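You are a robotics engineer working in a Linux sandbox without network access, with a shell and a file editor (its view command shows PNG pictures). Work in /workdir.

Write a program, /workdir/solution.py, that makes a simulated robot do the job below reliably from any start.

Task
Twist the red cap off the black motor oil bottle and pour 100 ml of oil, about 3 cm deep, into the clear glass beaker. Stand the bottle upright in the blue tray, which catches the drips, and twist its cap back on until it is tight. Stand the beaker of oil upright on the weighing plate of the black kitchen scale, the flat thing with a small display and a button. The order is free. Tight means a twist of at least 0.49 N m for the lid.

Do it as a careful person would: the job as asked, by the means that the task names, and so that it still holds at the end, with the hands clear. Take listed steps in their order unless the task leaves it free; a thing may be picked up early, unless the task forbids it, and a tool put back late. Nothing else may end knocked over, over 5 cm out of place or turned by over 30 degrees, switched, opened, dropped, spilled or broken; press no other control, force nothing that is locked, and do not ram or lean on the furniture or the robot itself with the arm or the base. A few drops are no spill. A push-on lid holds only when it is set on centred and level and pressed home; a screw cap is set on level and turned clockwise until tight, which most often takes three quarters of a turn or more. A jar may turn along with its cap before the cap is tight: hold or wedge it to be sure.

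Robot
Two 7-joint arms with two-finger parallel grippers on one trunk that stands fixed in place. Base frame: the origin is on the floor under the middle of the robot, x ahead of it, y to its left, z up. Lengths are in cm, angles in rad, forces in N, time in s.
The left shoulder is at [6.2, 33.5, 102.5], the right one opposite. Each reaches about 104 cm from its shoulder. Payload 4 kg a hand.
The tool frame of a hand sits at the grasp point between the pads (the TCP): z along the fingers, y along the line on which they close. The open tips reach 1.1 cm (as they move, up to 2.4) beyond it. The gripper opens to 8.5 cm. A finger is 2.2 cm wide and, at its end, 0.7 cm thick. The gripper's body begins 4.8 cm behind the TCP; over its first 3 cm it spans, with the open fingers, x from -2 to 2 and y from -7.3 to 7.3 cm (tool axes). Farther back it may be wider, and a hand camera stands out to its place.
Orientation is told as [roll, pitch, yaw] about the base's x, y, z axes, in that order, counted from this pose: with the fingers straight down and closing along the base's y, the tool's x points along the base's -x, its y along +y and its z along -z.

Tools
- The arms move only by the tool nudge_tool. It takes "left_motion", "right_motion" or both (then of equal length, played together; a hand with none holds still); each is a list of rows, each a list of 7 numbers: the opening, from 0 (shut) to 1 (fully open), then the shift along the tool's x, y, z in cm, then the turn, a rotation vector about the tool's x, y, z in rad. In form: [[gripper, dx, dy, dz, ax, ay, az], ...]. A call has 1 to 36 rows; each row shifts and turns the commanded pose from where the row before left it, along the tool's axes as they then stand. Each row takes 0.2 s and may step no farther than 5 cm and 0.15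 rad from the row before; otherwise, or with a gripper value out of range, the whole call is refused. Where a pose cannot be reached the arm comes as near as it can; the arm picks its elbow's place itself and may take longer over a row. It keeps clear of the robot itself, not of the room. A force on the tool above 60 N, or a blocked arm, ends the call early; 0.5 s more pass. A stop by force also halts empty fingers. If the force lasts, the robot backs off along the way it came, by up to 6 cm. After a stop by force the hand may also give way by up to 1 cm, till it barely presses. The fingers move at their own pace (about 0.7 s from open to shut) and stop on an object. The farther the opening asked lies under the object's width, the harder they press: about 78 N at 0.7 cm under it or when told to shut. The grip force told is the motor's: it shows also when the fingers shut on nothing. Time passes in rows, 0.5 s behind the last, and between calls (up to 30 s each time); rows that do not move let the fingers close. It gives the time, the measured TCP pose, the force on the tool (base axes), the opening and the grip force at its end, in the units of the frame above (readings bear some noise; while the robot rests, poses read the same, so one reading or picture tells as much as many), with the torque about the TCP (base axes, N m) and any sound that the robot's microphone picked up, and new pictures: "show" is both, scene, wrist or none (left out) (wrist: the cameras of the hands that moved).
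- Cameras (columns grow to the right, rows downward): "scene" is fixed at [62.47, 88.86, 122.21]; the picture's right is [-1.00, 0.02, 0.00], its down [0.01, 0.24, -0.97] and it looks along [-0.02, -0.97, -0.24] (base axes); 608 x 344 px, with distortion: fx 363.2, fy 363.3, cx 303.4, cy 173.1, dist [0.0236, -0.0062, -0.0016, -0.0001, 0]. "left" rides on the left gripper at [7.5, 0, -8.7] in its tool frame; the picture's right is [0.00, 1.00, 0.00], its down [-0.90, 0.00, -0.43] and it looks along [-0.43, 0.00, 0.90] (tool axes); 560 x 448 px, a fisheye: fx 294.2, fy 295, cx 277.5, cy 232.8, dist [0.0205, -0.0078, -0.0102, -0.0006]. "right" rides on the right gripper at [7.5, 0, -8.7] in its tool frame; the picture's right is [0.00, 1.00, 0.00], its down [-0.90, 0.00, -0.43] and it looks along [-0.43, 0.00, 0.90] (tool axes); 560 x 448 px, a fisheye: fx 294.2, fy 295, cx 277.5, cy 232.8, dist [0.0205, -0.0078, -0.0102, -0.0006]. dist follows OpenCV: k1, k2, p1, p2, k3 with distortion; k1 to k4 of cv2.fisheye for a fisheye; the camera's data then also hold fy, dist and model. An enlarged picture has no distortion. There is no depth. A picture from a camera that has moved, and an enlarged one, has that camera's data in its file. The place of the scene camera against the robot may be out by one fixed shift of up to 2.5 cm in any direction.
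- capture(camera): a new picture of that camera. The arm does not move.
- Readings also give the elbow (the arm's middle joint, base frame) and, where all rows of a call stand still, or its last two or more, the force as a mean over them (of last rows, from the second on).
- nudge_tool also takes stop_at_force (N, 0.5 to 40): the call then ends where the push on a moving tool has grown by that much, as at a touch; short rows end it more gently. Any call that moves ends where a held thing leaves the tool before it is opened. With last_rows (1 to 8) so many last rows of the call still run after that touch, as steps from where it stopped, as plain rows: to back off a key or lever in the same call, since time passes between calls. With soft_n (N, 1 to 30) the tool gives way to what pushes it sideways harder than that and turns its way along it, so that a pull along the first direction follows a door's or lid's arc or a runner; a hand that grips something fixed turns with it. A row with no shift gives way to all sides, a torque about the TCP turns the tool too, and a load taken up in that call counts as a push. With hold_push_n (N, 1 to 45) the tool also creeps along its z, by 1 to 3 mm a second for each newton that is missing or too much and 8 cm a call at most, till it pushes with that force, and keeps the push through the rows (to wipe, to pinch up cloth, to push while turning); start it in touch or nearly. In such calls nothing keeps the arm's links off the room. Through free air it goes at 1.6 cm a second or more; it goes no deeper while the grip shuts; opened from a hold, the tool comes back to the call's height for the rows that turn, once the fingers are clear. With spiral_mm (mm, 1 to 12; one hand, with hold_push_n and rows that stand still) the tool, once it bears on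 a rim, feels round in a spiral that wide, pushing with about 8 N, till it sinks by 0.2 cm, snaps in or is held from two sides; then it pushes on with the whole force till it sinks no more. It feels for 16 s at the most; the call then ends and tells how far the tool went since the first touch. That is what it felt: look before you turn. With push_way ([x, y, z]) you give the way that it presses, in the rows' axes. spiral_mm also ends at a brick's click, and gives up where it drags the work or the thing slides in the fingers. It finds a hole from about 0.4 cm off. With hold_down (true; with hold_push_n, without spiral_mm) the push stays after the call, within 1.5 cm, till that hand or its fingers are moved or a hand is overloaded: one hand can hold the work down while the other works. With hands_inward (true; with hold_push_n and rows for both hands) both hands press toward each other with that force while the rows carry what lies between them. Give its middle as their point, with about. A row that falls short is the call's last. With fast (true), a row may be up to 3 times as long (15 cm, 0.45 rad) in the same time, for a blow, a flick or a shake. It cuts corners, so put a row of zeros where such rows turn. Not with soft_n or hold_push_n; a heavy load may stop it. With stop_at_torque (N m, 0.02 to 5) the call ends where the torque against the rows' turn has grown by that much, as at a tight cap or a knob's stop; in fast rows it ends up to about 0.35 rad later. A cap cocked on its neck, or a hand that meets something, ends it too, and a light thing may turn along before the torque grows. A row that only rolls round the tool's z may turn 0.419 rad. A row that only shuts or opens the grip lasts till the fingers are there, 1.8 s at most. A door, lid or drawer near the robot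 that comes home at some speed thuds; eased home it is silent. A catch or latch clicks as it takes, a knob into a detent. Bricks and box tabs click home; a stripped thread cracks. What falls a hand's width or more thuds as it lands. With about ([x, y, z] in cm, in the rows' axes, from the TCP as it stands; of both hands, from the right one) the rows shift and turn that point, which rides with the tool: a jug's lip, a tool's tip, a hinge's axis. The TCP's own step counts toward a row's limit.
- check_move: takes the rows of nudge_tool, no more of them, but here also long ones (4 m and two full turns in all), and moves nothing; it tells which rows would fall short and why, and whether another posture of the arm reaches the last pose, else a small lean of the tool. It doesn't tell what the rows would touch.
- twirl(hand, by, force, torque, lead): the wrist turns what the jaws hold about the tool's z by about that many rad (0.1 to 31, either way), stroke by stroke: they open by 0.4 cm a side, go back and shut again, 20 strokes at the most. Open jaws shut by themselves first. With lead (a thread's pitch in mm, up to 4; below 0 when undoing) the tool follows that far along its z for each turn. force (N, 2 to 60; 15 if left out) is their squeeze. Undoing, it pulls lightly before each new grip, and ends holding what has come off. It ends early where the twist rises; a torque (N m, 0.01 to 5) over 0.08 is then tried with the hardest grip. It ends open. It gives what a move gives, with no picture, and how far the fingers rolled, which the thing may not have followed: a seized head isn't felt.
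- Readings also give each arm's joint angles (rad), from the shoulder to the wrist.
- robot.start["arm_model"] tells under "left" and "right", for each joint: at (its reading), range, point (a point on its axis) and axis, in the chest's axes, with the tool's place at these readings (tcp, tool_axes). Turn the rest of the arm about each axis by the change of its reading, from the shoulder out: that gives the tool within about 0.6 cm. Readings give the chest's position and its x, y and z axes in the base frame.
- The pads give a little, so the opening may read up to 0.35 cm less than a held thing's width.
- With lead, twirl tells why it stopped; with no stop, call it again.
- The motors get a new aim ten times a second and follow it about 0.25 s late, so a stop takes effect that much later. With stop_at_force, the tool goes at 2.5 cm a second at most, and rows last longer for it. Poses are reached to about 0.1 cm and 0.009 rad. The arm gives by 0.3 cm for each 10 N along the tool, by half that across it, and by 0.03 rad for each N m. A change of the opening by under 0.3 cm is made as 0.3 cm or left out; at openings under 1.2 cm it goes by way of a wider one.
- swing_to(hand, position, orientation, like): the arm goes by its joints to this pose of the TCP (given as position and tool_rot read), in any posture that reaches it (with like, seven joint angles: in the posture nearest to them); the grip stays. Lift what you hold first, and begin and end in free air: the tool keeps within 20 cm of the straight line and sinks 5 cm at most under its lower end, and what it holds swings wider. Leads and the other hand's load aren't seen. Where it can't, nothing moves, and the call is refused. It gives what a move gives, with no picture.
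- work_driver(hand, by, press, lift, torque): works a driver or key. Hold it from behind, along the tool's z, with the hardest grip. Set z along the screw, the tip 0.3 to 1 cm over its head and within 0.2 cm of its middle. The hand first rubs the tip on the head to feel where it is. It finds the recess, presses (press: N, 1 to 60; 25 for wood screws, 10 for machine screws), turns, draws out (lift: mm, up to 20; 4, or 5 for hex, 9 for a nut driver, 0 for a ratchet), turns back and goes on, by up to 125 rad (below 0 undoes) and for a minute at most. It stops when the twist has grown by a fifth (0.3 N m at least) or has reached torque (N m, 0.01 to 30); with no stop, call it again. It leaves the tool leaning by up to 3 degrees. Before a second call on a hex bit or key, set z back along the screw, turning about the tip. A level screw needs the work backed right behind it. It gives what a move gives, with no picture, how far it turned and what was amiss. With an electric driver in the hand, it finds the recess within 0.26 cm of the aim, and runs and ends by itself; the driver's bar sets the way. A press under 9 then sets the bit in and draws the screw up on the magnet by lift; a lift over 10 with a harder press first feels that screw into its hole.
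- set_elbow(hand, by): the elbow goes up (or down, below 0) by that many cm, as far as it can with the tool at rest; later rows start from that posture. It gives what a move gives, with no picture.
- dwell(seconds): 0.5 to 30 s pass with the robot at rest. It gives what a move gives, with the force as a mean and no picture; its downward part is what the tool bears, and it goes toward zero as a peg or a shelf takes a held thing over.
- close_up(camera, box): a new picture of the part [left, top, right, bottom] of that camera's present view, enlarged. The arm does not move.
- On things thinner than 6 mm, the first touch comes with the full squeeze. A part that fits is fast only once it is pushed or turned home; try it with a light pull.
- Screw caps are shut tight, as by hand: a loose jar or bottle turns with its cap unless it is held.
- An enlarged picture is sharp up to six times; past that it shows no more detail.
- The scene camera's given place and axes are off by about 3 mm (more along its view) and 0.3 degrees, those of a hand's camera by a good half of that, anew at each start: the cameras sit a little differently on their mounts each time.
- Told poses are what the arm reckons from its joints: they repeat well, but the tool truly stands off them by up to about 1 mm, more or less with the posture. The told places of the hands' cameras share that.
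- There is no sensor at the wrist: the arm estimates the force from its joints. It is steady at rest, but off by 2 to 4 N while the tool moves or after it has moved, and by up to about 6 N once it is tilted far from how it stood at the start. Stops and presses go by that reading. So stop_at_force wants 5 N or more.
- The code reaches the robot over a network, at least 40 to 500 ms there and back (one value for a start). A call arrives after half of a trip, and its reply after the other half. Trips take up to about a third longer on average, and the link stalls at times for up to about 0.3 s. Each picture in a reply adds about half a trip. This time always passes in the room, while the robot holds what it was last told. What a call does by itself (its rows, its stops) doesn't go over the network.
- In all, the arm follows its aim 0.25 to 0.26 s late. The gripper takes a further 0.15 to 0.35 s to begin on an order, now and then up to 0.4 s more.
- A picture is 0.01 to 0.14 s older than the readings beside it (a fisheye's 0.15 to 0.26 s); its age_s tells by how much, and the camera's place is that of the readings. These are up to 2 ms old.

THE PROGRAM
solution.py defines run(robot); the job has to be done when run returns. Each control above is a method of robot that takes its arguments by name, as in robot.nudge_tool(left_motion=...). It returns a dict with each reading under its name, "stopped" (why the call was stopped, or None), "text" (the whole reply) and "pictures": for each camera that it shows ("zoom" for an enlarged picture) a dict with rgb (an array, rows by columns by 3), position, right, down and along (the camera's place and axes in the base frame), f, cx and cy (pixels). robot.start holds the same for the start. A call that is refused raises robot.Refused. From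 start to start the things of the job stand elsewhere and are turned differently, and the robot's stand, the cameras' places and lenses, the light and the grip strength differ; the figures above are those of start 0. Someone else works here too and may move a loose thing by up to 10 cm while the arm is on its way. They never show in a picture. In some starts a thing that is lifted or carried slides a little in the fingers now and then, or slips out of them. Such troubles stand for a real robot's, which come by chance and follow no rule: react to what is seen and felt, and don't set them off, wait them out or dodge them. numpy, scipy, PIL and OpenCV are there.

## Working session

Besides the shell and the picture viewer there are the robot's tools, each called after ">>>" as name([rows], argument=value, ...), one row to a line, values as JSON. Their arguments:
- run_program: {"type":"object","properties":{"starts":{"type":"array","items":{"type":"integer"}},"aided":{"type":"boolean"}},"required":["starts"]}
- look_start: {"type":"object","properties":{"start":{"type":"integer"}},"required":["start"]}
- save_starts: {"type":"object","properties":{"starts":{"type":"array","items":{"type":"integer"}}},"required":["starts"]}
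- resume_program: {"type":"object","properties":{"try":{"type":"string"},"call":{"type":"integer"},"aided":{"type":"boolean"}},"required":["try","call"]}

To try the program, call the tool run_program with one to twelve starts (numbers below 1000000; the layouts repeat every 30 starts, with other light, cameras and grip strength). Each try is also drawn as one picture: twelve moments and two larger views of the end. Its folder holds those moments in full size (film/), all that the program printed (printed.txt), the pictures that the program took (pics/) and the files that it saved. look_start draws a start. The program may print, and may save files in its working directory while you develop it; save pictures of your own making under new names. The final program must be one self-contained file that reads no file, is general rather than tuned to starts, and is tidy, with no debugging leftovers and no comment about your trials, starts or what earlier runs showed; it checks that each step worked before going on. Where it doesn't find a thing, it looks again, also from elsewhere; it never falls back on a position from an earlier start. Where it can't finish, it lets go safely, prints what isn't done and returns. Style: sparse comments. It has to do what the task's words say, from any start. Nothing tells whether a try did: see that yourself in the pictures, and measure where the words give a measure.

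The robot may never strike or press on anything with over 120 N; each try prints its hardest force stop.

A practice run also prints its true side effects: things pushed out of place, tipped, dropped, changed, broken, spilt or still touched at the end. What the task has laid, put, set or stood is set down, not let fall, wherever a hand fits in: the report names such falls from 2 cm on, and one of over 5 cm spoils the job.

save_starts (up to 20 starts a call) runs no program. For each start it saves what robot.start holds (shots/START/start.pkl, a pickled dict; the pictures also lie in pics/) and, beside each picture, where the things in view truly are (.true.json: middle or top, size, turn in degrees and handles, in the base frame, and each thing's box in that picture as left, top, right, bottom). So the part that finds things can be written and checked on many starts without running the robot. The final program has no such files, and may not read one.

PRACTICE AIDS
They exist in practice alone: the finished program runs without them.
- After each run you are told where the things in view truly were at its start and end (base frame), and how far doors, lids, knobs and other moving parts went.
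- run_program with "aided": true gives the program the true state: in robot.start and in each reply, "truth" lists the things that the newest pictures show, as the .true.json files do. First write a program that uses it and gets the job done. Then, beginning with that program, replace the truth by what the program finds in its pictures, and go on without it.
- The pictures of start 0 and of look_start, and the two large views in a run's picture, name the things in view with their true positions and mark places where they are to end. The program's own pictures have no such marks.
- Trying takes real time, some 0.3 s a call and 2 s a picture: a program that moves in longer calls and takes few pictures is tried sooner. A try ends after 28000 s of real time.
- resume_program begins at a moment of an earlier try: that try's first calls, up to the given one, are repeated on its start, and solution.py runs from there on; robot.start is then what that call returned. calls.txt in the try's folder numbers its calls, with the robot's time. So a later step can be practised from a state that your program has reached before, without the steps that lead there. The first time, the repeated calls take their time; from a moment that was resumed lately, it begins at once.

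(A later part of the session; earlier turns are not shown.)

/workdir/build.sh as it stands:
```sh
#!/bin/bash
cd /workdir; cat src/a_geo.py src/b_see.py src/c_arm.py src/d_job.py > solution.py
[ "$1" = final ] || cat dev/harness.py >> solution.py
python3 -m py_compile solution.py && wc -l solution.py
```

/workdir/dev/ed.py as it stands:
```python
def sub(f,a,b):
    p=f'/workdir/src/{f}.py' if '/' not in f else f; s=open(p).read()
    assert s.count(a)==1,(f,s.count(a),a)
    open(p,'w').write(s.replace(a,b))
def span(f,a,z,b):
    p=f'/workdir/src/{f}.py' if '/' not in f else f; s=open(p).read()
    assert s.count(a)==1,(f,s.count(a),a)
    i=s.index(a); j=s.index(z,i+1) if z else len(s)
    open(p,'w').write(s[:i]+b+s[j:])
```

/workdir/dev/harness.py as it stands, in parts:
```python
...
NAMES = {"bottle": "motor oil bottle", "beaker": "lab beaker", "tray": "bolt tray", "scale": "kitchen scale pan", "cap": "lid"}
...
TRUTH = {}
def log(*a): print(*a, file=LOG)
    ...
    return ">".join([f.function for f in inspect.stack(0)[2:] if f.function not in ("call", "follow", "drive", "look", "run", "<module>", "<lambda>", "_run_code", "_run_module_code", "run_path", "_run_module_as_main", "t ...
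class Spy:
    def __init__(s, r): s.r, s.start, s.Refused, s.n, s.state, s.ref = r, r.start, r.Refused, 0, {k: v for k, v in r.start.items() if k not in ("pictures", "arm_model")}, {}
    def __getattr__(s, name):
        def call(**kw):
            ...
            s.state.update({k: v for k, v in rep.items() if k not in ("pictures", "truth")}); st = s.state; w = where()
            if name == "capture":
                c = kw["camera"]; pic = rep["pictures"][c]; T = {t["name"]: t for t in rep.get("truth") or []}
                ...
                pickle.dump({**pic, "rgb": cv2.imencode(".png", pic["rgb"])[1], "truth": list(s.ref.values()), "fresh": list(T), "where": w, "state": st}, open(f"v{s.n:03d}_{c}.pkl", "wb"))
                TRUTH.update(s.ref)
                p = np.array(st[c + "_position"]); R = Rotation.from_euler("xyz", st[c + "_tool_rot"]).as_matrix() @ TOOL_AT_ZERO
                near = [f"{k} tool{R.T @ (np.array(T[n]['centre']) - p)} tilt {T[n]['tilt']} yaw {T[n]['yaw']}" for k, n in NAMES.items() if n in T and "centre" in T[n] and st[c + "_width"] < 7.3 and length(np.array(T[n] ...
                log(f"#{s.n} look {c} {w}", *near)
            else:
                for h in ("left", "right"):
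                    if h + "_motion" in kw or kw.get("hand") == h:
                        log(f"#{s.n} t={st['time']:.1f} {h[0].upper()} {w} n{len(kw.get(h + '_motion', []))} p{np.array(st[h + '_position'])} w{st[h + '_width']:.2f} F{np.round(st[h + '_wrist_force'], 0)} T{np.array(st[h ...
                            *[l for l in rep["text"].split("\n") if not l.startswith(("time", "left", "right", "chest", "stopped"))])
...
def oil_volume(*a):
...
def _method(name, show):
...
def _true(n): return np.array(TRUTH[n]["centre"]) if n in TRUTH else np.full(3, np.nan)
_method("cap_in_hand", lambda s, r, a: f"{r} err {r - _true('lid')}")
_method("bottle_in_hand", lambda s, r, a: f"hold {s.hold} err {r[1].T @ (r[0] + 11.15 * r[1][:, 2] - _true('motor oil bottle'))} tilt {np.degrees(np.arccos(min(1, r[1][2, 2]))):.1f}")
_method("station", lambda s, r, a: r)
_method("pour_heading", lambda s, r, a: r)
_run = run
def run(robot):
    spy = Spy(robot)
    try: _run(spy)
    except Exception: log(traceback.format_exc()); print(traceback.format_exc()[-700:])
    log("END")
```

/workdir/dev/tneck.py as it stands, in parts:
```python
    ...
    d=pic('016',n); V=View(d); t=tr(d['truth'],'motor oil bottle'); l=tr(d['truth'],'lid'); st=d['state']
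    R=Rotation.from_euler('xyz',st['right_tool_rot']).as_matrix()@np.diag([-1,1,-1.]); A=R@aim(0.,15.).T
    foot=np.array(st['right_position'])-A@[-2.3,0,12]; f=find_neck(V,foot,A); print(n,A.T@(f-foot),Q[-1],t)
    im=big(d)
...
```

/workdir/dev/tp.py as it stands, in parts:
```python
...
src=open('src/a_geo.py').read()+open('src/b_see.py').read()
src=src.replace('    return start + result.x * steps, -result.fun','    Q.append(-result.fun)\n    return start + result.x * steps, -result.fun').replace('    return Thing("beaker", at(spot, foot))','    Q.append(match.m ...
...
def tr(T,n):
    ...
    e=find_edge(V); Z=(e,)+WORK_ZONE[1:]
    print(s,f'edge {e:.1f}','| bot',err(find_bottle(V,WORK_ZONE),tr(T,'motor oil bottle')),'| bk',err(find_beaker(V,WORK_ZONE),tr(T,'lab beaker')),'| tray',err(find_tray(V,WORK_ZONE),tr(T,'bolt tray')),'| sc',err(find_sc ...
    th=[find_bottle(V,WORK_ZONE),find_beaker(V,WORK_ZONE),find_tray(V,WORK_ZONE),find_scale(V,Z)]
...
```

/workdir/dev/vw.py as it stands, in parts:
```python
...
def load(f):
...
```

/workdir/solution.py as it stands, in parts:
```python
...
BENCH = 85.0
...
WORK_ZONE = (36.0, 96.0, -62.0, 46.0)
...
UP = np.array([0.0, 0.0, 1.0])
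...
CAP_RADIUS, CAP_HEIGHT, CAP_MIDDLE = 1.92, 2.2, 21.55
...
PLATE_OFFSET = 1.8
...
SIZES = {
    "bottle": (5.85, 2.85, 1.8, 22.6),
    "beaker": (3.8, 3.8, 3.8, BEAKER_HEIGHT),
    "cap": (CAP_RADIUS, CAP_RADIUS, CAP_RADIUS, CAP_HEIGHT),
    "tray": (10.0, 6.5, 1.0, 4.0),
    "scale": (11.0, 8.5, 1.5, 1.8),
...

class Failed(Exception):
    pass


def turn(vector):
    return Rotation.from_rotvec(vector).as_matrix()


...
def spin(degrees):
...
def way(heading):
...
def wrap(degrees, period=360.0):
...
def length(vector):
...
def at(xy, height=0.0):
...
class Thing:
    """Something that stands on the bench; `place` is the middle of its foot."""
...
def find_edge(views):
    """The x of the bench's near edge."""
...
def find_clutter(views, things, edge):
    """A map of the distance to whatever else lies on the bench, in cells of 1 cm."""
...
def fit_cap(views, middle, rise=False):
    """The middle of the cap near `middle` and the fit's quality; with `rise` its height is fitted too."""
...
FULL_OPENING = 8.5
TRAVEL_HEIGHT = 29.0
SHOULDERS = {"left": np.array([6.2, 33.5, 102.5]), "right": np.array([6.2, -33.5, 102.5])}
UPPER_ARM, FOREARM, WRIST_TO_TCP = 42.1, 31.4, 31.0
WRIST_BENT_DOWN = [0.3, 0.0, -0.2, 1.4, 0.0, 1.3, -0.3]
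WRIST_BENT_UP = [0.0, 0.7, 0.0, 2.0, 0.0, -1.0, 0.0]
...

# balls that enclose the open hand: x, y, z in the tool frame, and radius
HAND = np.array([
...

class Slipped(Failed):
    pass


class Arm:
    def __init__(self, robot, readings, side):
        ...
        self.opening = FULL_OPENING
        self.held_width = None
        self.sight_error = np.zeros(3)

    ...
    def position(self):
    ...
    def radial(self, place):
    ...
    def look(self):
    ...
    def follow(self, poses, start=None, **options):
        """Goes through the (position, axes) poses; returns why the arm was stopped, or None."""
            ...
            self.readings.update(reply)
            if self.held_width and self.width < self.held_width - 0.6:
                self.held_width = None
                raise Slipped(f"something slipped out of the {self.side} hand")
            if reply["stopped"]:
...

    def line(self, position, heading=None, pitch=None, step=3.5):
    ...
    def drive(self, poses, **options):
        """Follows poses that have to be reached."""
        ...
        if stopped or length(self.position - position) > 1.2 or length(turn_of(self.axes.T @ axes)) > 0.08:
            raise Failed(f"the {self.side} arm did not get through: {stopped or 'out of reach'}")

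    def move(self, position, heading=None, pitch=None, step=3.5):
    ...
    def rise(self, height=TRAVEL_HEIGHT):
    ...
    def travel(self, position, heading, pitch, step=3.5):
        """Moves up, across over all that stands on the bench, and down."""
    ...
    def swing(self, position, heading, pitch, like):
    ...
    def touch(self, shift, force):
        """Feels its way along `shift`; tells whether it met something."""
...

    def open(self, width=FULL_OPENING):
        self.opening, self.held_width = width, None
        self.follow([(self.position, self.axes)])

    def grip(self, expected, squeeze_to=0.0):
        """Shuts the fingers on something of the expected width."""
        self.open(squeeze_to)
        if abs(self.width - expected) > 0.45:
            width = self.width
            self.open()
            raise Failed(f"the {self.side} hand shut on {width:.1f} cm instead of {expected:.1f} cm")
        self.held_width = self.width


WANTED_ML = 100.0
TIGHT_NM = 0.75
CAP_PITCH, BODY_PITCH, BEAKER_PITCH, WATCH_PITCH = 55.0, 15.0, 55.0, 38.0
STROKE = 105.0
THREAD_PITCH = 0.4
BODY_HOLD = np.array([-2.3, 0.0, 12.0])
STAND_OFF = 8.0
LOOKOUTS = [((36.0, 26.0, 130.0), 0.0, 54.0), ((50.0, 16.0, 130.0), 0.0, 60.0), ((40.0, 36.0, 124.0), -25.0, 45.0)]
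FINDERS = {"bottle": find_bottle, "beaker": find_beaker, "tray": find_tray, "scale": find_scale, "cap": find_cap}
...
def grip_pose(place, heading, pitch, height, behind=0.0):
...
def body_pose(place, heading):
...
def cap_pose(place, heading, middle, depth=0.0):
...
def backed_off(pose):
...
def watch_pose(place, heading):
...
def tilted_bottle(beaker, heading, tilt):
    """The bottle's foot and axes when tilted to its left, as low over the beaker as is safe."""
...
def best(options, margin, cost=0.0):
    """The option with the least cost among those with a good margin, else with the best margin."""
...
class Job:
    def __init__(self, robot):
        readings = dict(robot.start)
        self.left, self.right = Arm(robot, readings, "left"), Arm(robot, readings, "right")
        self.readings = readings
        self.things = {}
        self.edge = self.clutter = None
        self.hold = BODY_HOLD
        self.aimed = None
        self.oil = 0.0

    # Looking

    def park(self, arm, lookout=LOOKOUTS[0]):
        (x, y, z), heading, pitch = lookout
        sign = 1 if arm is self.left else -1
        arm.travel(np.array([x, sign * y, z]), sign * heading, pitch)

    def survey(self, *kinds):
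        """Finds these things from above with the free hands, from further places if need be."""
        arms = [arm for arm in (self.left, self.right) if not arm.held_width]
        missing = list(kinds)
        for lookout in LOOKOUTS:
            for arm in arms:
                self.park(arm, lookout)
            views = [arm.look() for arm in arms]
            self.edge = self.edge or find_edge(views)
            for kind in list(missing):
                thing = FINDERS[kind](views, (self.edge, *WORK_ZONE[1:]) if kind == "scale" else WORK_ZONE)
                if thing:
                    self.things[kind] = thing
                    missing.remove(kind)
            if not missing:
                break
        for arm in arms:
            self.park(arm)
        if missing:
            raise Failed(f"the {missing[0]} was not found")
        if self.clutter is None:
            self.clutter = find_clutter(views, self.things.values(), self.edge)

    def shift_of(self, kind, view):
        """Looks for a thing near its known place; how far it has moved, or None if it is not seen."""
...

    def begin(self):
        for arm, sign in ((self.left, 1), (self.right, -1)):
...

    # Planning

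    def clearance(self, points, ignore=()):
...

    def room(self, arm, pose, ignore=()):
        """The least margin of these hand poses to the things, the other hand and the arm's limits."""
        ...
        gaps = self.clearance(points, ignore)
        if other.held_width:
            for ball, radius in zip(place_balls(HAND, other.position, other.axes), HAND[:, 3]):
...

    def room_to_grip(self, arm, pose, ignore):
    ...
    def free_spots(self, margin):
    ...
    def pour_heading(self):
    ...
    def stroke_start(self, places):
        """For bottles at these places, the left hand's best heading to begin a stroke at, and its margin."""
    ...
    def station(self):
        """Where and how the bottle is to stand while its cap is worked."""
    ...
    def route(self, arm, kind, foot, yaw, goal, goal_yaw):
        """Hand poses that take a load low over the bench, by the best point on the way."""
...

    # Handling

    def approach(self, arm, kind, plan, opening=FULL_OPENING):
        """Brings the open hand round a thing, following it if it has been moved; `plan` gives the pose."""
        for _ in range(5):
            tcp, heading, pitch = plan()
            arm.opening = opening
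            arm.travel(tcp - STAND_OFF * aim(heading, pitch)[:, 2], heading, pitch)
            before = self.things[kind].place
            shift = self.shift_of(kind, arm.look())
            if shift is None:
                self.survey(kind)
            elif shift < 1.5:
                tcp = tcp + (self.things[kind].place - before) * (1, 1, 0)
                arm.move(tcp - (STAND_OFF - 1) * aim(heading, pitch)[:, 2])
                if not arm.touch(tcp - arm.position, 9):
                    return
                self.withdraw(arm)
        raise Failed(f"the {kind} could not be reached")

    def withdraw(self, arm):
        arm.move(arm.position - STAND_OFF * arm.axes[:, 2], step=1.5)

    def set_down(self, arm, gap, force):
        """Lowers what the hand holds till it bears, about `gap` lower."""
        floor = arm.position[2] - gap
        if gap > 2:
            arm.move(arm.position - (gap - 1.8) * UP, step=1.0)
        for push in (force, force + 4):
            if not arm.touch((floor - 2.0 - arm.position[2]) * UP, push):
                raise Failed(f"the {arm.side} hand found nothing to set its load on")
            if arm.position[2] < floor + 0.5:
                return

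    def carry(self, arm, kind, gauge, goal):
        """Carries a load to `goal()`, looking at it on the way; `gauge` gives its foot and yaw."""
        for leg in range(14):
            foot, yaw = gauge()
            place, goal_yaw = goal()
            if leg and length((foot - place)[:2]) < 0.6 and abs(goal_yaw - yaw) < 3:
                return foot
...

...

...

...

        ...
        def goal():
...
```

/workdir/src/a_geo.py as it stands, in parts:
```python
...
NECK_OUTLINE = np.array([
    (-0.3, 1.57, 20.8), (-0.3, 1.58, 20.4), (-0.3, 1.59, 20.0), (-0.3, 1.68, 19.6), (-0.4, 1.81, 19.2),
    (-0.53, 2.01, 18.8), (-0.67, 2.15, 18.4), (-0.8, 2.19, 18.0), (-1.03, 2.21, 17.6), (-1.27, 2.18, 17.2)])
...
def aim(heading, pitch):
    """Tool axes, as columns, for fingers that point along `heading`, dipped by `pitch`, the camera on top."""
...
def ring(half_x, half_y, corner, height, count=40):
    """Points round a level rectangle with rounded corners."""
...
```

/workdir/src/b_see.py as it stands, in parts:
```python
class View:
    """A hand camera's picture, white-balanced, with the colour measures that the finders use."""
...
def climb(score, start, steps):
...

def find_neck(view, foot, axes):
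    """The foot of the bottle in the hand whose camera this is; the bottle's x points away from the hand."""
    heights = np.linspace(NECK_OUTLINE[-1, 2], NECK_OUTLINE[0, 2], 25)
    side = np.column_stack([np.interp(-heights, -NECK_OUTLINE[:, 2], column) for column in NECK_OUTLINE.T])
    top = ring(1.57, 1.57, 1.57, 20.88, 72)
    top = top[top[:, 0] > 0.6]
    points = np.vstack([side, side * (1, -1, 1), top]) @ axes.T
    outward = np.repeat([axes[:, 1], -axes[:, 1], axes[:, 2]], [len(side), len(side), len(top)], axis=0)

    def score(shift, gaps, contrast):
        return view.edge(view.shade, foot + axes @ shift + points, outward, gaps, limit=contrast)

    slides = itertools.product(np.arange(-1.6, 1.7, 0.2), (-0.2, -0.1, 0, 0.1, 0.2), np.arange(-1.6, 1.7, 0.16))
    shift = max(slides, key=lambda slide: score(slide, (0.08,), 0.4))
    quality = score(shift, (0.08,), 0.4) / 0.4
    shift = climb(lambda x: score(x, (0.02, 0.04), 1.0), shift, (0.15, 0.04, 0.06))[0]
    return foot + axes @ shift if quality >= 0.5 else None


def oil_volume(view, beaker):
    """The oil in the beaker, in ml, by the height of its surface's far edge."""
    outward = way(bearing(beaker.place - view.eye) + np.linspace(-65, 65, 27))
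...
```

View /workdir/dev/m.png

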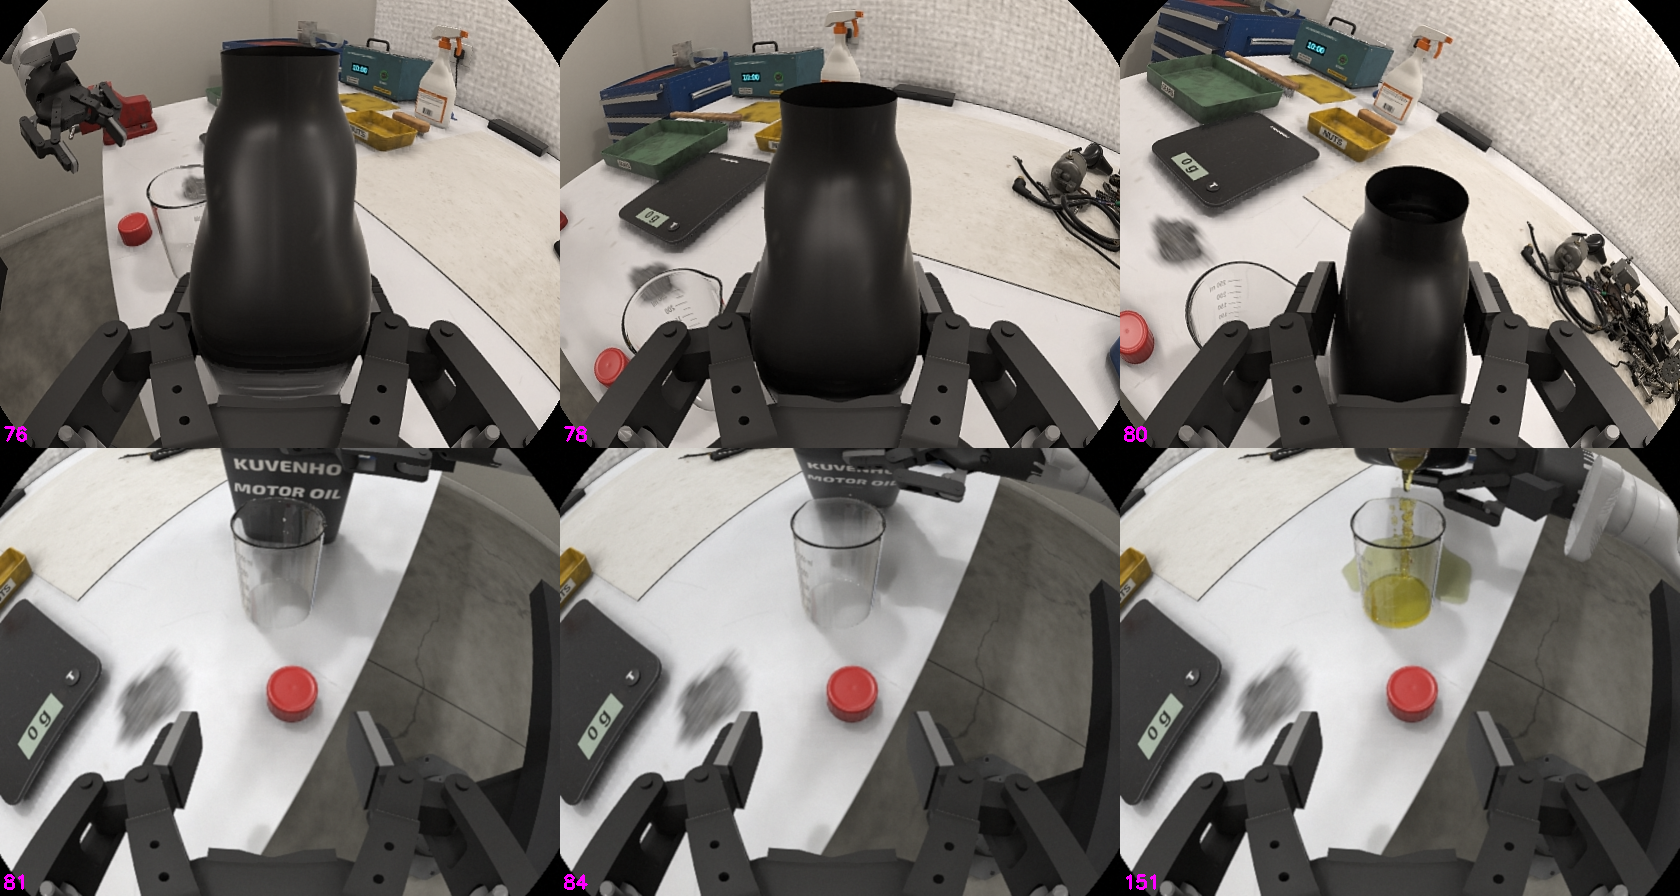

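```bash
cd /workdir/dev && python3 - <<'E'
from ed import *
J='d_job'; B='b_see'; C='c_arm'
span(B,'def find_neck','def oil_volume','''def find_neck(view, foot, axes):
    """The foot of the bottle in the hand whose camera this is; the bottle's x points away from the hand."""
    heights = np.linspace(NECK_OUTLINE[-1, 2], NECK_OUTLINE[0, 2], 25)
    side = np.column_stack([np.interp(-heights, -NECK_OUTLINE[:, 2], column) for column in NECK_OUTLINE.T])
    top = ring(1.57, 1.57, 1.57, 20.88, 72)
    top = top[top[:, 0] > 0.6]
    points = np.vstack([side, side * (1, -1, 1), top]) @ axes.T
    outward = np.repeat([axes[:, 1], -axes[:, 1], axes[:, 2]], [len(side), len(side), len(top)], axis=0)

    def score(shift, gaps, contrast):
        return view.edge(view.shade, foot + axes @ shift + points, outward, gaps, limit=contrast)

    for reach, least in (((0.4, 0.1, 0.3), 0.7), ((1.6, 0.2, 1.6), 0.5), ((3.2, 0.6, 5.0), 0.6)):
        slides = itertools.product(*(np.arange(-far, far + 0.01, step) for far, step in zip(reach, (0.25, 0.1, 0.15))))
        shift = max(slides, key=lambda slide: score(slide, (0.08,), 0.4))
        if score(shift, (0.08,), 0.4) / 0.4 >= least:
            return foot + axes @ climb(lambda x: score(x, (0.02, 0.04), 1.0), shift, (0.15, 0.04, 0.06))[0]
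    return None


''')
E
cd .. && cat > dev/tneck2.py <<'E'
import sys; sys.path.insert(0,'dev')
import tp
from tp import *
from vw import load
s=tp.src.replace("        if score(shift, (0.08,), 0.4) / 0.4 >= least:","        QQ.append(round(score(shift, (0.08,), 0.4) / 0.4,2))\n        if QQ[-1] >= least:")
QQ=[]; exec(s)
for run in sys.argv[1:]:
  hold=np.array([-2.3,0,12.])
  for i,f in enumerate(sorted(glob.glob(f'runs/{run}*/v*_right.pkl'))):
    d=load(f)
    if 'in_hand' not in d['where'] or 'cap_in' in d['where']: continue
    st=d['state']; p=np.array(st['right_position']); R=Rotation.from_euler('xyz',st['right_tool_rot']).as_matrix()@np.diag([-1.,1,-1])
    axes=R@aim(0.,15.).T; QQ.clear(); t0=time.time()
    foot=find_neck(View(d),p-axes@hold,axes); t=tr(d['truth'],'motor oil bottle')
    if foot is not None: hold=axes.T@(p-foot)
    if len(QQ)>1 or i%8==0: print(f[-13:-10],QQ,hold,None if foot is None else axes.T@(foot+11.15*axes[:,2]-t['centre']),f'{time.time()-t0:.1f}s')
E
python3 dev/tneck2.py 018 017
```

```text
061 [0.96] [-2.21  0.06 12.14] [ 0.05 -0.12  0.03] 0.0s
078 [0.3, 0.98] [-1.73 -0.08 13.27] [0.03 0.01 0.05] 0.2s
080 [0.2, 0.29, 0.79] [-1.1   0.35 16.06] [-0.23 -0.7   0.38] 2.5s
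093 [0.84] [-0.9   0.36 15.98] [-0.39 -0.67  0.5 ] 0.0s
117 [0.78] [-1.05  0.37 15.99] [-0.31 -0.71  0.44] 0.0s
138 [0.69, 0.72] [-1.06  0.39 16.03] [-0.22 -0.76  0.45] 0.2s
141 [0.69, 0.7] [-0.81  0.35 15.91] [-0.48 -0.72  0.57] 0.2s
144 [0.68, 0.7] [-1.04  0.42 15.97] [-0.27 -0.69  0.46] 0.2s
147 [0.69, 0.69] [-0.93  0.45 15.92] [-0.35 -0.74  0.56] 0.2s
150 [0.67, 0.67] [-0.89  0.44 15.97] [-0.45 -0.76  0.6 ] 0.2s
153 [0.69, 0.7] [-1.06  0.41 16.04] [-0.29 -0.72  0.45] 0.2s
166 [0.75] [-0.73  0.34 15.81] [-0.56 -0.7   0.62] 0.0s
178 [0.69, 0.7] [-1.04  0.38 16.02] [-0.25 -0.76  0.53] 0.2s
184 [0.68, 0.65] [-1.04  0.42 16.02] [-0.26 -0.8   0.44] 0.2s
187 [0.68, 0.66] [-1.06  0.44 16.03] [-0.2  -0.72  0.52] 0.2s
190 [0.71] [-0.88  0.44 15.95] [-0.43 -0.81  0.52] 0.0s
196 [0.69, 0.72] [-1.05  0.42 15.99] [-0.23 -0.76  0.47] 0.2s
202 [0.68, 0.68] [-0.55  0.33 15.75] [-0.74 -0.69  0.71] 0.2s
205 [0.65, 0.67] [-0.9   0.43 15.94] [-0.45 -0.8   0.58] 0.2s
208 [0.69, 0.72] [-0.93  0.44 15.96] [-0.42 -0.8   0.55] 0.2s
214 [0.7] [-0.93  0.41 15.96] [-0.41 -0.79  0.54] 0.0s
223 [0.69, 0.68] [-0.92  0.41 15.95] [-0.36 -0.72  0.57] 0.2s
226 [0.66, 0.67] [-1.07  0.4  16.03] [-0.2  -0.75  0.49] 0.2s
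229 [0.66, 0.67] [-0.9   0.43 15.94] [-0.37 -0.78  0.57] 0.2s
041 [0.52, 0.71] [-1.42  0.11 13.24] [-0.5  -0.14 -1.09] 0.2s
062 [0.43, 0.93] [-2.04  0.04 12.1 ] [ 0.11 -0.09  0.01] 0.2s
097 [0.98] [-2.01 -0.   12.05] [ 0.01 -0.06  0.18] 0.0s
121 [0.95] [-2.02 -0.01 12.02] [ 0.08 -0.05  0.13] 0.0s
145 [0.86] [-1.96  0.04 12.04] [ 0.06 -0.11  0.14] 0.0s
169 [0.89] [-1.93  0.02 12.04] [ 0.06 -0.04  0.2 ] 0.0s
195 [0.91] [-1.94  0.04 12.06] [ 0.04 -0.07  0.16] 0.0s
224 [0.92] [-2.15  0.07 12.18] [ 0.13 -0.1  -0.11] 0.0s
```

```bash
cd /workdir/dev && python3 - <<'E'
from ed import *
J='d_job'; B='b_see'; C='c_arm'
sub(C,'''# balls that enclose the open hand''','''# the width of each hold, and the opening that is asked for it; "bottle" is held by its cap
HOLDS = {"cap": (2 * CAP_RADIUS, 0.0), "bottle": (2 * CAP_RADIUS, 0.0), "body": (5.7, 0.0), "beaker": (7.05, 6.6)}

# balls that enclose the open hand''')
sub(C,'''        self.held_width = None
        self.sight''','''        self.load = None
        self.sight''')
sub(C,'''            if self.held_width and self.width < self.held_width - 0.6:
                self.held_width = None
''','''            if self.load and self.width < HOLDS[self.load][0] - 0.45:
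                self.load = None
''')
span(C,'    def open(self',None,'''    def open(self, width=FULL_OPENING):
        self.opening, self.load = width, None
        self.follow([(self.position, self.axes)])

    def grip(self, load):
        expected, squeezed = HOLDS[load]
        self.open(squeezed)
        if abs(self.width - expected) > 0.4:
            raise Failed(f"the {self.side} hand shut on {self.width:.1f} cm instead of {expected:.1f} cm")
        self.load = load

    def withdraw(self):
        """Opens the hand and backs it off."""
        self.open(min(self.width + 2.7, FULL_OPENING) if self.load else FULL_OPENING)
        if self.position[2] < BENCH + TRAVEL_HEIGHT - 1:
            self.follow(self.line(self.position - STAND_OFF * self.axes[:, 2], step=1.5))


''')
sub(C,'TRAVEL_HEIGHT = 29.0\n','TRAVEL_HEIGHT = 29.0\nSTAND_OFF = 8.0\n')
sub(C,'''class Slipped(Failed):
    pass


''','')
sub(C,'raise Slipped(','raise Failed(')
sub(J,'STAND_OFF = 8.0\n','ATTEMPTS = 6\n')
span(J,'    def __init__(self, robot):','    def shift_of','''    def __init__(self, robot):
        self.robot, self.readings = robot, dict(robot.start)
        self.left, self.right = Arm(robot, self.readings, "left"), Arm(robot, self.readings, "right")
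        self.things = {}
        self.edge = self.clutter = None
        self.cap_state = "tight"
        self.hold = BODY_HOLD
        self.tilt, self.pouring_at, self.aimed = 0.0, None, None
        self.oil = 0.0

    # Looking

    def park(self, arm, lookout=LOOKOUTS[0]):
        (x, y, z), heading, pitch = lookout
        sign = 1 if arm is self.left else -1
        pose = np.array([x, sign * y, z]), sign * heading, pitch
        if abs(arm.pitch - pitch) > 25:
            arm.rise(34)
            arm.swing(*pose, WRIST_BENT_DOWN)
        elif length(arm.position - pose[0]) > 0.5:
            arm.travel(*pose)

    def survey(self, *kinds):
        """Finds these things from above with the free hands, from further places if need be."""
        arms = [arm for arm in (self.left, self.right) if not arm.load]
        missing = list(kinds)
        for lookout in LOOKOUTS:
            for arm in arms:
                self.park(arm, lookout)
            views = [arm.look() for arm in arms]
            self.edge = self.edge or find_edge(views)
            for kind in list(missing):
                thing = FINDERS[kind](views, (self.edge, *WORK_ZONE[1:]) if kind == "scale" else WORK_ZONE)
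                if thing:
                    self.things[kind] = thing
                    missing.remove(kind)
            if not missing:
                break
        for arm in arms:
            self.park(arm)
        if missing:
            raise Failed(f"the {missing[0]} was not found")
        if self.clutter is None:
            self.clutter = find_clutter(views, self.things.values(), self.edge)

''')
span(J,'    def begin(self)','    # Planning','')
sub(J,'if other.held_width:','if other.load:')
span(J,'    # Handling',None,'''    # Handling

    def approach(self, arm, kind, plan, opening=FULL_OPENING):
        """Brings the open hand round a thing, following it if it has been moved; `plan` gives the pose."""
        for _ in range(5):
            tcp, heading, pitch = plan()
            arm.opening = opening
            arm.travel(tcp - STAND_OFF * aim(heading, pitch)[:, 2], heading, pitch)
            before = self.things[kind].place
            shift = self.shift_of(kind, arm.look())
            if shift is None:
                self.survey(kind)
            elif shift < 1.5:
                tcp = tcp + (self.things[kind].place - before) * (1, 1, 0)
                arm.move(tcp - (STAND_OFF - 1) * aim(heading, pitch)[:, 2])
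                if not arm.touch(tcp - arm.position, 9):
                    return
                arm.withdraw()
        raise Failed(f"the {kind} could not be reached")

    def set_down(self, arm, gap, force=8):
        """Lowers what the hand holds till it bears, about `gap` lower."""
        floor = arm.position[2] - gap
        if gap > 2:
            arm.move(arm.position - (gap - 1.8) * UP, step=1.0)
        for push in (force, force + 4):
            arm.touch((floor - 1.5 - arm.position[2]) * UP, push)
            if arm.position[2] < floor + 0.5:
                return

    def carry(self, arm, kind, gauge, goal, target=None):
        """Carries a load to `goal()`, looking at it and at the `target` on the way.

        From a picture, `gauge` gives the load's foot and yaw, and whether the hold is still good.
        """
        for leg in range(14):
            view = arm.look()
            foot, yaw, firm = gauge(view)
            self.things[kind] = Thing(kind, foot, yaw)
            if target:
                self.shift_of(target, view)
            place, goal_yaw = goal()
            if leg and length((foot - place)[:2]) < 0.8 and abs(goal_yaw - yaw) < 4:
                return foot
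            if not firm and self.clearance(at(foot, 1.0), (kind,)) > SIZES[kind][0] + 0.5:
                raise Failed(f"the {kind} has slid in the {arm.side} hand")
            poses = self.route(arm, kind, foot, yaw, place, goal_yaw)
            arm.drive(arm.line(poses[0][0], step=0.6) + poses[1:11 if len(poses) > 14 else None])
        raise Failed(f"the {kind} could not be brought to its place")

    def cap_in_hand(self, arm, view=None):
        guess = arm.position + 0.5 * way(arm.heading) - 1.1 * UP
        middle, quality = fit_cap([view or arm.look()], guess, rise=True)
        if quality < 0.25 or length(middle - guess) > 3:
            raise Failed(f"the cap is not between the {arm.side} fingers")
        return middle - spin(arm.heading) @ arm.sight_error

    def bottle_in_hand(self, view=None):
        """The foot of the bottle whose body the right hand holds, and how far it has slid."""
        arm = self.right
        axes = arm.axes @ aim(0.0, BODY_PITCH).T
        foot = find_neck(view or arm.look(), arm.position - axes @ self.hold, axes)
        if foot is not None:
            self.hold = axes.T @ (arm.position - foot) + arm.sight_error
        return arm.position - axes @ self.hold, np.inf if foot is None else length(self.hold - BODY_HOLD)

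    def neck_place(self):
        return at(np.median([self.bottle_in_hand()[0] for _ in range(3)], axis=0))

    def move_bottle(self, goal, target=None):
        """The right hand takes the closed bottle by its cap and stands it at `goal()`."""
        arm = self.right

        def plan():
            bottle, (place, yaw) = self.things["bottle"], goal()
            change = wrap(yaw - bottle.yaw, 180)
            headings = arm.radial(bottle.place) + np.arange(-70.0, 71, 5)
            margin = np.minimum(
                self.room_to_grip(arm, cap_pose(bottle.place, headings, CAP_MIDDLE), ("bottle",)),
                self.room_to_grip(arm, cap_pose(place, headings + change, CAP_MIDDLE + 2), ("bottle",)))
            off_radial = np.hypot(headings - arm.radial(bottle.place), headings + change - arm.radial(place))
            heading = best(headings, margin, 0.01 * off_radial)
            return cap_pose(bottle.place, heading, CAP_MIDDLE, 0.7)[0], heading, CAP_PITCH

        def gauge(view):
            middle = self.cap_in_hand(arm, view)
            slide = length(cap_pose(middle, arm.heading, 0.0, 0.7)[0] - arm.position)
            return middle - CAP_MIDDLE * UP, arm.heading + twist, slide < 0.9

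        def nearest_goal():
            (place, yaw), present = goal(), self.things["bottle"].yaw
            return place, present + wrap(yaw - present, 180)

        self.approach(arm, "bottle", plan, 7.5)
        arm.grip("bottle")
        twist = self.things["bottle"].yaw - arm.heading
        foot = self.carry(arm, "bottle", gauge, nearest_goal, target)
        self.set_down(arm, foot[2] - BENCH - (0.3 if target else 0.0))
        self.things["bottle"].place = at(foot)
        arm.withdraw()

    def hold_bottle(self):
        """The right hand grips the bottle's body, where both hands can work on it."""
        arm = self.right
        if arm.load == "body":
            return
        place, heading = self.station()
        if self.cap_state == "tight":
            self.move_bottle(lambda: (place, heading))
        if self.cap_state == "off" or self.shift_of("bottle", arm.look()) is None:
            self.survey("bottle")
        bottle = self.things["bottle"]
        heading += wrap(bottle.yaw - heading, 180)
        self.park(arm)
        start = backed_off(body_pose(bottle.place, heading))[0] + UP
        arm.swing(at(start, 36), heading, BODY_PITCH, WRIST_BENT_UP)
        arm.open()
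        arm.move(start)
        if self.cap_state == "off":
            seen = find_neck(arm.look(), bottle.place, spin(heading))
        else:
            middle, quality = fit_cap([arm.look()], bottle.place + CAP_MIDDLE * UP)
            seen = middle if quality >= 0.3 else None
        if seen is None or length((seen - bottle.place)[:2]) > 1.5:
            raise Failed("the bottle is not where it stood")
        if arm.touch(body_pose(bottle.place, heading)[0] - arm.position, 9):
            raise Failed("the right hand met something on its way to the bottle")
        arm.grip("body")
        self.hold = BODY_HOLD

    def carry_open_bottle(self, place, heading):
        def gauge(view):
            foot, slide = self.bottle_in_hand(view)
            return foot, self.right.heading, slide < 1.0

        self.carry(self.right, "bottle", gauge, lambda: (place, heading))

    def tilt_bottle(self, tilt, step=3.0):
        """Tilts the open bottle about its lip, which stays over the beaker; tells how far it has slid."""
        poses = [(foot + axes @ self.hold, axes @ aim(0.0, BODY_PITCH)) for foot, axes in (
            tilted_bottle(*self.pouring_at, x) for x in np.linspace(self.tilt, tilt, int(abs(tilt - self.tilt) / step) + 2))]
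        start, self.aimed, self.tilt = self.aimed, poses[-1] if tilt else None, tilt
        self.right.drive(poses[1:], start=start)
        return self.bottle_in_hand()[1]

    def right_bottle(self):
        for tilt in (self.tilt - 15, 40.0, 12.0, 0.0):
            if 0 <= tilt < self.tilt:
                self.tilt_bottle(tilt, 4.0)

    def stand_bottle(self):
        """Stands the bottle that the right hand holds by its body, and takes a fresh hold."""
        arm = self.right
        self.right_bottle()
        self.set_down(arm, self.bottle_in_hand()[0][2] - BENCH)
        arm.open()
        if self.cap_state == "off":
            foot, slide = self.bottle_in_hand()
            if slide == np.inf:
                raise Failed("the bottle is not between the right fingers")
            arm.move(body_pose(at(foot), arm.heading)[0], pitch=BODY_PITCH, step=1.0)
            self.things["bottle"] = Thing("bottle", at(foot), arm.heading)
            self.hold = BODY_HOLD
        arm.grip("body")

    def stroke(self, middle, degrees, **options):
        """Turns the cap in the left hand about its axis, following the thread."""
        arm = self.left
        poses = [(middle + spin(angle) @ (arm.position - middle) + UP * THREAD_PITCH * angle / 360, spin(angle) @ arm.axes)
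                 for angle in np.linspace(0, degrees, int(abs(degrees) / 5) + 2)[1:]]
        return arm.follow(poses, **options)

    def grip_cap(self, middle, heading):
        """The left hand swings open round the cap on the bottle to `heading` and grips it."""
        arm = self.left
        arm.open(6.5)
        arm.move(cap_pose(at(middle), heading, middle[2] - BENCH)[0], heading)
        middle = self.cap_in_hand(arm)
        arm.move(cap_pose(at(middle), heading, middle[2] - BENCH)[0], heading)
        arm.grip("cap")
        return middle

    def reach_cap_on_bottle(self):
        """Brings the left hand round the cap on the bottle; returns the lesser heading of a stroke."""
        start = self.stroke_start(self.things["bottle"].place[None])[0][0]
        self.approach(self.left, "bottle", lambda: (
            cap_pose(self.things["bottle"].place, start + STROKE, CAP_MIDDLE)[0], start + STROKE, CAP_PITCH), 6.5)
        return start

    def uncap(self):
        arm = self.left
        start = self.reach_cap_on_bottle()
        # seen from both ends of the stroke, the camera's error turns with the hand and the cap stays put
        first, first_axes = self.cap_in_hand(arm), spin(arm.heading)
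        arm.move(cap_pose(at(first), start, CAP_MIDDLE)[0], start)
        second, second_axes = self.cap_in_hand(arm), spin(arm.heading)
        level = np.linalg.solve((first_axes - second_axes)[:2, :2], (first - second)[:2])
        arm.sight_error = arm.sight_error + (*level, (first + second)[2] / 2 - BENCH - CAP_MIDDLE)
        middle = self.cap_in_hand(arm)
        self.cap_state = "loose"
        for strokes in range(1, 10):
            middle = self.grip_cap(middle, start)
            if self.stroke(middle, STROKE):
                raise Failed("the cap does not turn")
            seated = arm.position
            if strokes >= 3 and not arm.touch(3 * UP, 12):
                self.cap_state = "off"
                self.right.sight_error += spin(-self.right.heading) @ (self.neck_place() - at(middle))
                return
            if strokes >= 3:
                arm.move(seated)
        raise Failed("the cap does not come off")

    def lay_cap_aside(self):
        arm = self.left
        bottle = self.things["bottle"].place
        pour_start = tilted_bottle(self.things["beaker"].place, self.pour_heading(), 0)[0]
        places, headings = self.free_spots(4.0), np.arange(-100.0, 31, 10)
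        lane = length(places[:, None] - np.linspace(bottle, pour_start, 8)).min(-1) - 7
        margin = np.minimum(self.clearance(places + UP) - 3, lane)[:, None]
        margin = np.minimum(margin, self.room_to_grip(arm, cap_pose(places[:, None], headings, 1.1), ()))
        cost = 0.02 * length(places - bottle)[:, None] + 0.005 * np.abs(headings - arm.radial(places)[:, None])
        place, heading = best([(place, heading) for place in places for heading in headings], margin.ravel(), cost.ravel())
        arm.travel(cap_pose(place, heading, 1.1)[0] + 2.5 * UP, heading, CAP_PITCH, 2.5)
        middle = self.cap_in_hand(arm)
        self.set_down(arm, middle[2] - CAP_HEIGHT / 2 - BENCH, 6)
        arm.withdraw()
        self.things["cap"] = Thing("cap", at(middle))
        if self.shift_of("cap", arm.look()) is None:
            self.survey("cap")

    def watch_beaker(self):
        """The left hand goes where it sees into the beaker past the bottle; returns the heading to pour at."""
        for _ in range(4):
            beaker, heading = self.things["beaker"].place, self.pour_heading()
            headings = heading + np.arange(-150.0, -44, 5)
            side = best(headings, self.room(self.left, watch_pose(beaker, headings)), 0.01 * np.abs(headings - heading + 85))
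            self.left.travel(watch_pose(beaker, side)[0], side, WATCH_PITCH)
            shift = self.shift_of("beaker", self.left.look())
            if shift is None:
                self.survey("beaker")
            elif shift < 1.5:
                return heading
        raise Failed("the beaker could not be kept in view")

    def take_cap(self):
        arm = self.left

        def plan():
            place = self.things["cap"].place
            headings = np.arange(-110.0, 41, 5)
            margin = self.room_to_grip(arm, cap_pose(place, headings, 1.1), ("cap",))
            heading = best(headings, margin, 0.01 * np.abs(headings - arm.radial(place)))
            return cap_pose(place, heading, 1.2)[0], heading, CAP_PITCH

        if "cap" not in self.things:
            self.survey("cap")
        self.approach(arm, "cap", plan, 6.5)
        arm.grip("cap")
        del self.things["cap"]

    def seat_cap(self, heading):
        """Sets the cap in the left hand on the neck, feeling round for it if it lands on the rim."""
        arm = self.left
        arm.travel(cap_pose(self.things["bottle"].place, heading, CAP_MIDDLE + 4.5)[0], heading, CAP_PITCH, 2.5)
        for offset in ((0, 0), (0.4, 0), (-0.4, 0), (0, 0.4), (0, -0.4)):
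            above = self.neck_place() + spin(self.right.heading) @ (*offset, CAP_MIDDLE + 3)
            for _ in range(2):
                arm.move(arm.position + above - self.cap_in_hand(arm), heading, CAP_PITCH, 1.0)
            top = arm.position
            arm.touch(-3.5 * UP, 7)
            if top[2] - arm.position[2] < 2.1:
                arm.follow([(arm.position, arm.axes)] * 2, hold_push_n=10, spiral_mm=4, push_way=arm.downward)
            if top[2] - arm.position[2] > 2.1 and self.cap_in_hand(arm)[2] < BENCH + CAP_MIDDLE + 1:
                self.cap_state = "loose"
                return
            arm.move(top, step=1.0)
        raise Failed("the cap does not go on the neck")

    def recover(self):
        """Puts down what the hands carry; only the bottle's body stays held."""
        for arm in (self.right, self.left):
            if arm.load == "body":
                self.stand_bottle()
            elif arm.load == "cap" and self.cap_state == "off":
                self.lay_cap_aside()
            else:
                if arm.load in ("bottle", "beaker"):
                    self.set_down(arm, self.things[arm.load].place[2] - BENCH)
                    self.things[arm.load].place = at(self.things[arm.load].place)
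                arm.withdraw()

    # The steps of the job

    def look_round(self):
        self.survey("bottle", "beaker", "tray", "scale")

    def open_bottle(self):
        self.hold_bottle()
        if self.cap_state != "off":
            self.uncap()
            self.lay_cap_aside()

    def pour(self):
        self.hold_bottle()
        heading = self.watch_beaker()
        self.pouring_at = self.things["beaker"].place, heading
        self.carry_open_bottle(tilted_bottle(*self.pouring_at, 0)[0], heading)

        def tilt_to(tilt, step=3.0):
            if self.tilt_bottle(tilt, step) > 1.8:
                raise Failed("the bottle has slid in the right hand")

        def read_oil():
            self.oil = oil_volume(self.left.look(), self.things["beaker"])
            return self.readings["time"]

        for tilt in (8.0, 25.0, 46.0):
            tilt_to(tilt)
        shift = self.shift_of("beaker", self.left.look())
        if shift is None or shift > 1.5:
            raise Failed("the beaker is not under the bottle's lip")
        self.pouring_at = self.things["beaker"].place, heading
        now, rate, pause, flowed = read_oil(), 0.0, 0.0, False
        while self.oil < WANTED_ML - 4 and self.tilt < 112:
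            while self.oil + 1.5 * rate < WANTED_ML and self.tilt < 112:
                wanted_rate = np.clip((WANTED_ML - self.oil) / 8, 2.0, 5.0)
                tilt_to(self.tilt + (np.clip(0.25 * (wanted_rate - rate) + rate * pause / 30, -2, 1.2) if flowed else 2))
                before, then = self.oil, now
                now = read_oil()
                pause = max(now - then, 0.5)
                rate = max(self.oil - before, 0) / pause
                flowed = flowed or self.oil - before > 2.5
            tilt_to(self.tilt - 6, 6.0)
            self.readings.update(self.robot.dwell(seconds=2.5))
            now, rate = read_oil(), 0.0
        self.right_bottle()
        if abs(self.oil - WANTED_ML) > 12:
            raise Hopeless(f"the beaker holds about {self.oil:.0f} ml")

    def close_bottle(self):
        arm = self.left
        self.hold_bottle()
        if self.cap_state == "off":
            arm.rise()
            self.carry_open_bottle(*self.station())
            self.stand_bottle()
            self.take_cap()
            start = self.stroke_start(self.things["bottle"].place[None])[0][0]
            self.seat_cap(start + STROKE)
        else:
            start = self.reach_cap_on_bottle()
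        middle, turned = self.cap_in_hand(arm), 0.0
        for _ in range(10):
            middle = self.grip_cap(middle, start + STROKE)
            stopped = self.stroke(middle, -STROKE, hold_push_n=8, push_way=arm.downward, stop_at_torque=TIGHT_NM)
            turned = start + STROKE - arm.heading
            if stopped and turned < 25:
                self.cap_state = "tight"
                arm.withdraw()
                self.right.withdraw()
                return
        raise Failed("the cap does not come tight")

    def bottle_to_tray(self):
        self.survey("bottle", "tray", "beaker")
        self.move_bottle(lambda: (self.things["tray"].place, self.things["tray"].yaw), "tray")

    def beaker_to_scale(self):
        arm = self.left
        self.survey("beaker", "scale")

        def plate():
            return self.things["scale"].place + PLATE_OFFSET * way(self.things["scale"].yaw)

        def best_heading(place):
            headings = np.arange(-100.0, 61, 5)
            margin = self.room_to_grip(arm, grip_pose(place, headings, BEAKER_PITCH, 7.3), ("beaker",))
            return best(headings, margin, 0.01 * np.abs(headings - arm.radial(place)))

        def plan():
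            place = self.things["beaker"].place
            return place + 7.3 * UP, best_heading(place), BEAKER_PITCH

        self.approach(arm, "beaker", plan)
        arm.grip("beaker")
        foot = self.carry(arm, "beaker", lambda view: (arm.position - 7.3 * UP, arm.heading, True),
                          lambda: (plate(), best_heading(plate() + 2 * UP)), "scale")
        self.set_down(arm, foot[2] - BENCH - SIZES["scale"][3], 6)
        arm.withdraw()
        arm.look()

    def check(self):
        self.survey("bottle", "tray", "scale", "beaker")


STEPS = ["look_round", "open_bottle", "pour", "close_bottle", "bottle_to_tray", "beaker_to_scale", "check"]


def run(robot):
    job = Job(robot)
    for step in STEPS:
        for attempt in range(ATTEMPTS):
            try:
                getattr(job, step)()
                break
            except Failed as trouble:
                print(trouble)
                if attempt == ATTEMPTS - 1 or step == "check":
                    raise
                job.recover()
''')
sub('a_geo','''class Failed(Exception):
    pass
''','''class Failed(Exception):
    """A step went wrong and may be tried again."""


class Hopeless(Exception):
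    """A step went wrong for good."""
''')
H='./harness.py'
sub(H,'_run = run\n','''import os, json, glob
def _keep(name):
    f = getattr(Job, name)
    def traced(s, *a, **k):
        if RESUME and not s.__dict__.get("resumed"):
            if name != RESUME["step"]: return
            d = pickle.load(open(glob.glob(f"/workdir/runs/{RESUME['run']}*/state_{name}.pkl")[0], "rb"))
            for k2 in ("left", "right"): getattr(s, k2).__dict__.update(d.pop(k2))
            s.readings.update(d.pop("readings")); s.robot.n = d.pop("n"); s.robot.state.update(s.readings); s.robot.ref.update(d.pop("ref"))
            s.things = {k2: Thing(*v) for k2, v in d.pop("things").items()}; s.__dict__.update(d); s.resumed = True
        d = {k2: v for k2, v in s.__dict__.items() if k2 not in ("left", "right", "readings", "things", "robot", "resumed")}
        d.update({k2: {a2: v for a2, v in getattr(s, k2).__dict__.items() if a2 not in ("robot", "readings")} for k2 in ("left", "right")})
        d.update(readings={k2: v for k2, v in s.readings.items() if k2 not in ("pictures", "arm_model", "truth")}, n=s.robot.n, ref=s.robot.ref, things={k2: (v.kind, v.place, v.yaw) for k2, v in s.things.items()})
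        if not os.path.exists(f"state_{name}.pkl"): pickle.dump(d, open(f"state_{name}.pkl", "wb"))
        log(f"== {name} after call {s.robot.n}")
        try: return f(s, *a, **k)
        except Exception as e: log("!! FAILED", e); raise
    setattr(Job, name, traced)
RESUME = json.load(open("/workdir/dev/resume.json")) if os.path.exists("/workdir/dev/resume.json") else None
for _s in STEPS: _keep(_s)
_run = run
''')
sub(H,'    spy = Spy(robot)\n','    global RESUME\n    spy = Spy(robot)\n    if robot.start.get("time", 9) < 1: RESUME = None\n')
sub(H,'''_method("bottle_in_hand", lambda s, r, a: f"hold {s.hold} err {r[1].T @ (r[0] + 11.15 * r[1][:, 2] - _true('motor oil bottle'))} tilt {np.degrees(np.arccos(min(1, r[1][2, 2]))):.1f}")''',
'''def _bih(s, r, a):
    R = s.right.axes @ aim(0.0, BODY_PITCH).T
    return f"hold {s.hold} slide {r[1]:.1f} err {R.T @ (r[0] + 11.15 * R[:, 2] - _true('motor oil bottle'))} tilt {s.tilt:.1f}"
_method("bottle_in_hand", _bih)''')
sub(H,'''                TRUTH.update(s.ref)
''','''                TRUTH.update(s.ref)
                for n, t in T.items():
                    c0 = np.array(t.get("centre", t.get("top"))); c1 = s.last.get(n)
                    if c1 is not None and length(c0 - c1) > 1 and not s.held and n in NAMES.values(): log("!! MOVED", n, c1, c0)
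                    s.last[n] = c0
                if min(st["left_width"], st["right_width"]) > 7.3: s.held = False
''')
sub(H,'''            if name == "capture":''','''            for h in ("left", "right"):
                if st[h + "_gripper_force"] > 10 and name != "capture": s.held = True
            if name == "capture":''')
sub(H,'class Spy:\n','class Spy:\n    last, held = {}, False\n')
sub(H,'print(traceback.format_exc()[-700:])','print(traceback.format_exc()[-300:])')
E
cd .. && ./build.sh && python3 -m pyflakes solution.py 2>/dev/null | head; python3 -c "import ast;ast.parse(open('solution.py').read())"
```

```text
1239 solution.py
```

>>> run_program(starts=[0], aided=true)

```text
start 0: the program ran to its end; ended at 418 s after 396 calls; force stops 0; side effects: oil bottle/cap is still touched; picture: runs/019_start0/film.png
truly, at the start (base frame, cm): motor oil bottle middle [70.5, -3.1, 96.1], turned -178.0 degrees; lab beaker middle [60.2, 7.7, 89.7], turned 157.0 degrees; bolt tray top [69.9, -37.9, 85.4], turned -149.0 degrees; kitchen scale pan top [81.8, 30.4, 86.8], turned -90.0 degrees; lid middle [70.5, -3.1, 106.5], turned -178.0 degrees
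truly, at the end (base frame, cm): motor oil bottle middle [62.7, -14.5, 96.3], turned -129.0 degrees; lab beaker middle [60.2, 7.7, 89.7], turned 157.0 degrees; bolt tray top [69.9, -37.9, 85.4], turned -149.0 degrees; kitchen scale pan top [81.8, 30.4, 86.8], turned -90.0 degrees; lid middle [63.2, -15.1, 106.7], turned -80.0 degrees; blue bolt tray middle [69.9, -37.9, 87.1], turned -149.0 degrees; thin black lead middle [95.8, -33.6, 85.7]; brass cable eye middle [95.4, -35.2, 87.0], turned 107.0 degrees
truly, parts that move: kitchen scale tare button slides from 0 (shut) to 2 (open) mm: -0 at the start, -0 to -0 on the way, -0 at the end; vice jaw slides from 0 (shut) to 80 (open) mm: 0 at the start, 0 to 0 on the way, 0 at the end; vice screw bar turns from 0 (shut) to 200 (open) degrees: 0 at the start, 0 to 0 on the way, 0 at the end
 order=1, mode="nearest")
    raise RuntimeError('input and output rank must be > 0')
RuntimeError: input and output rank must be > 0
```

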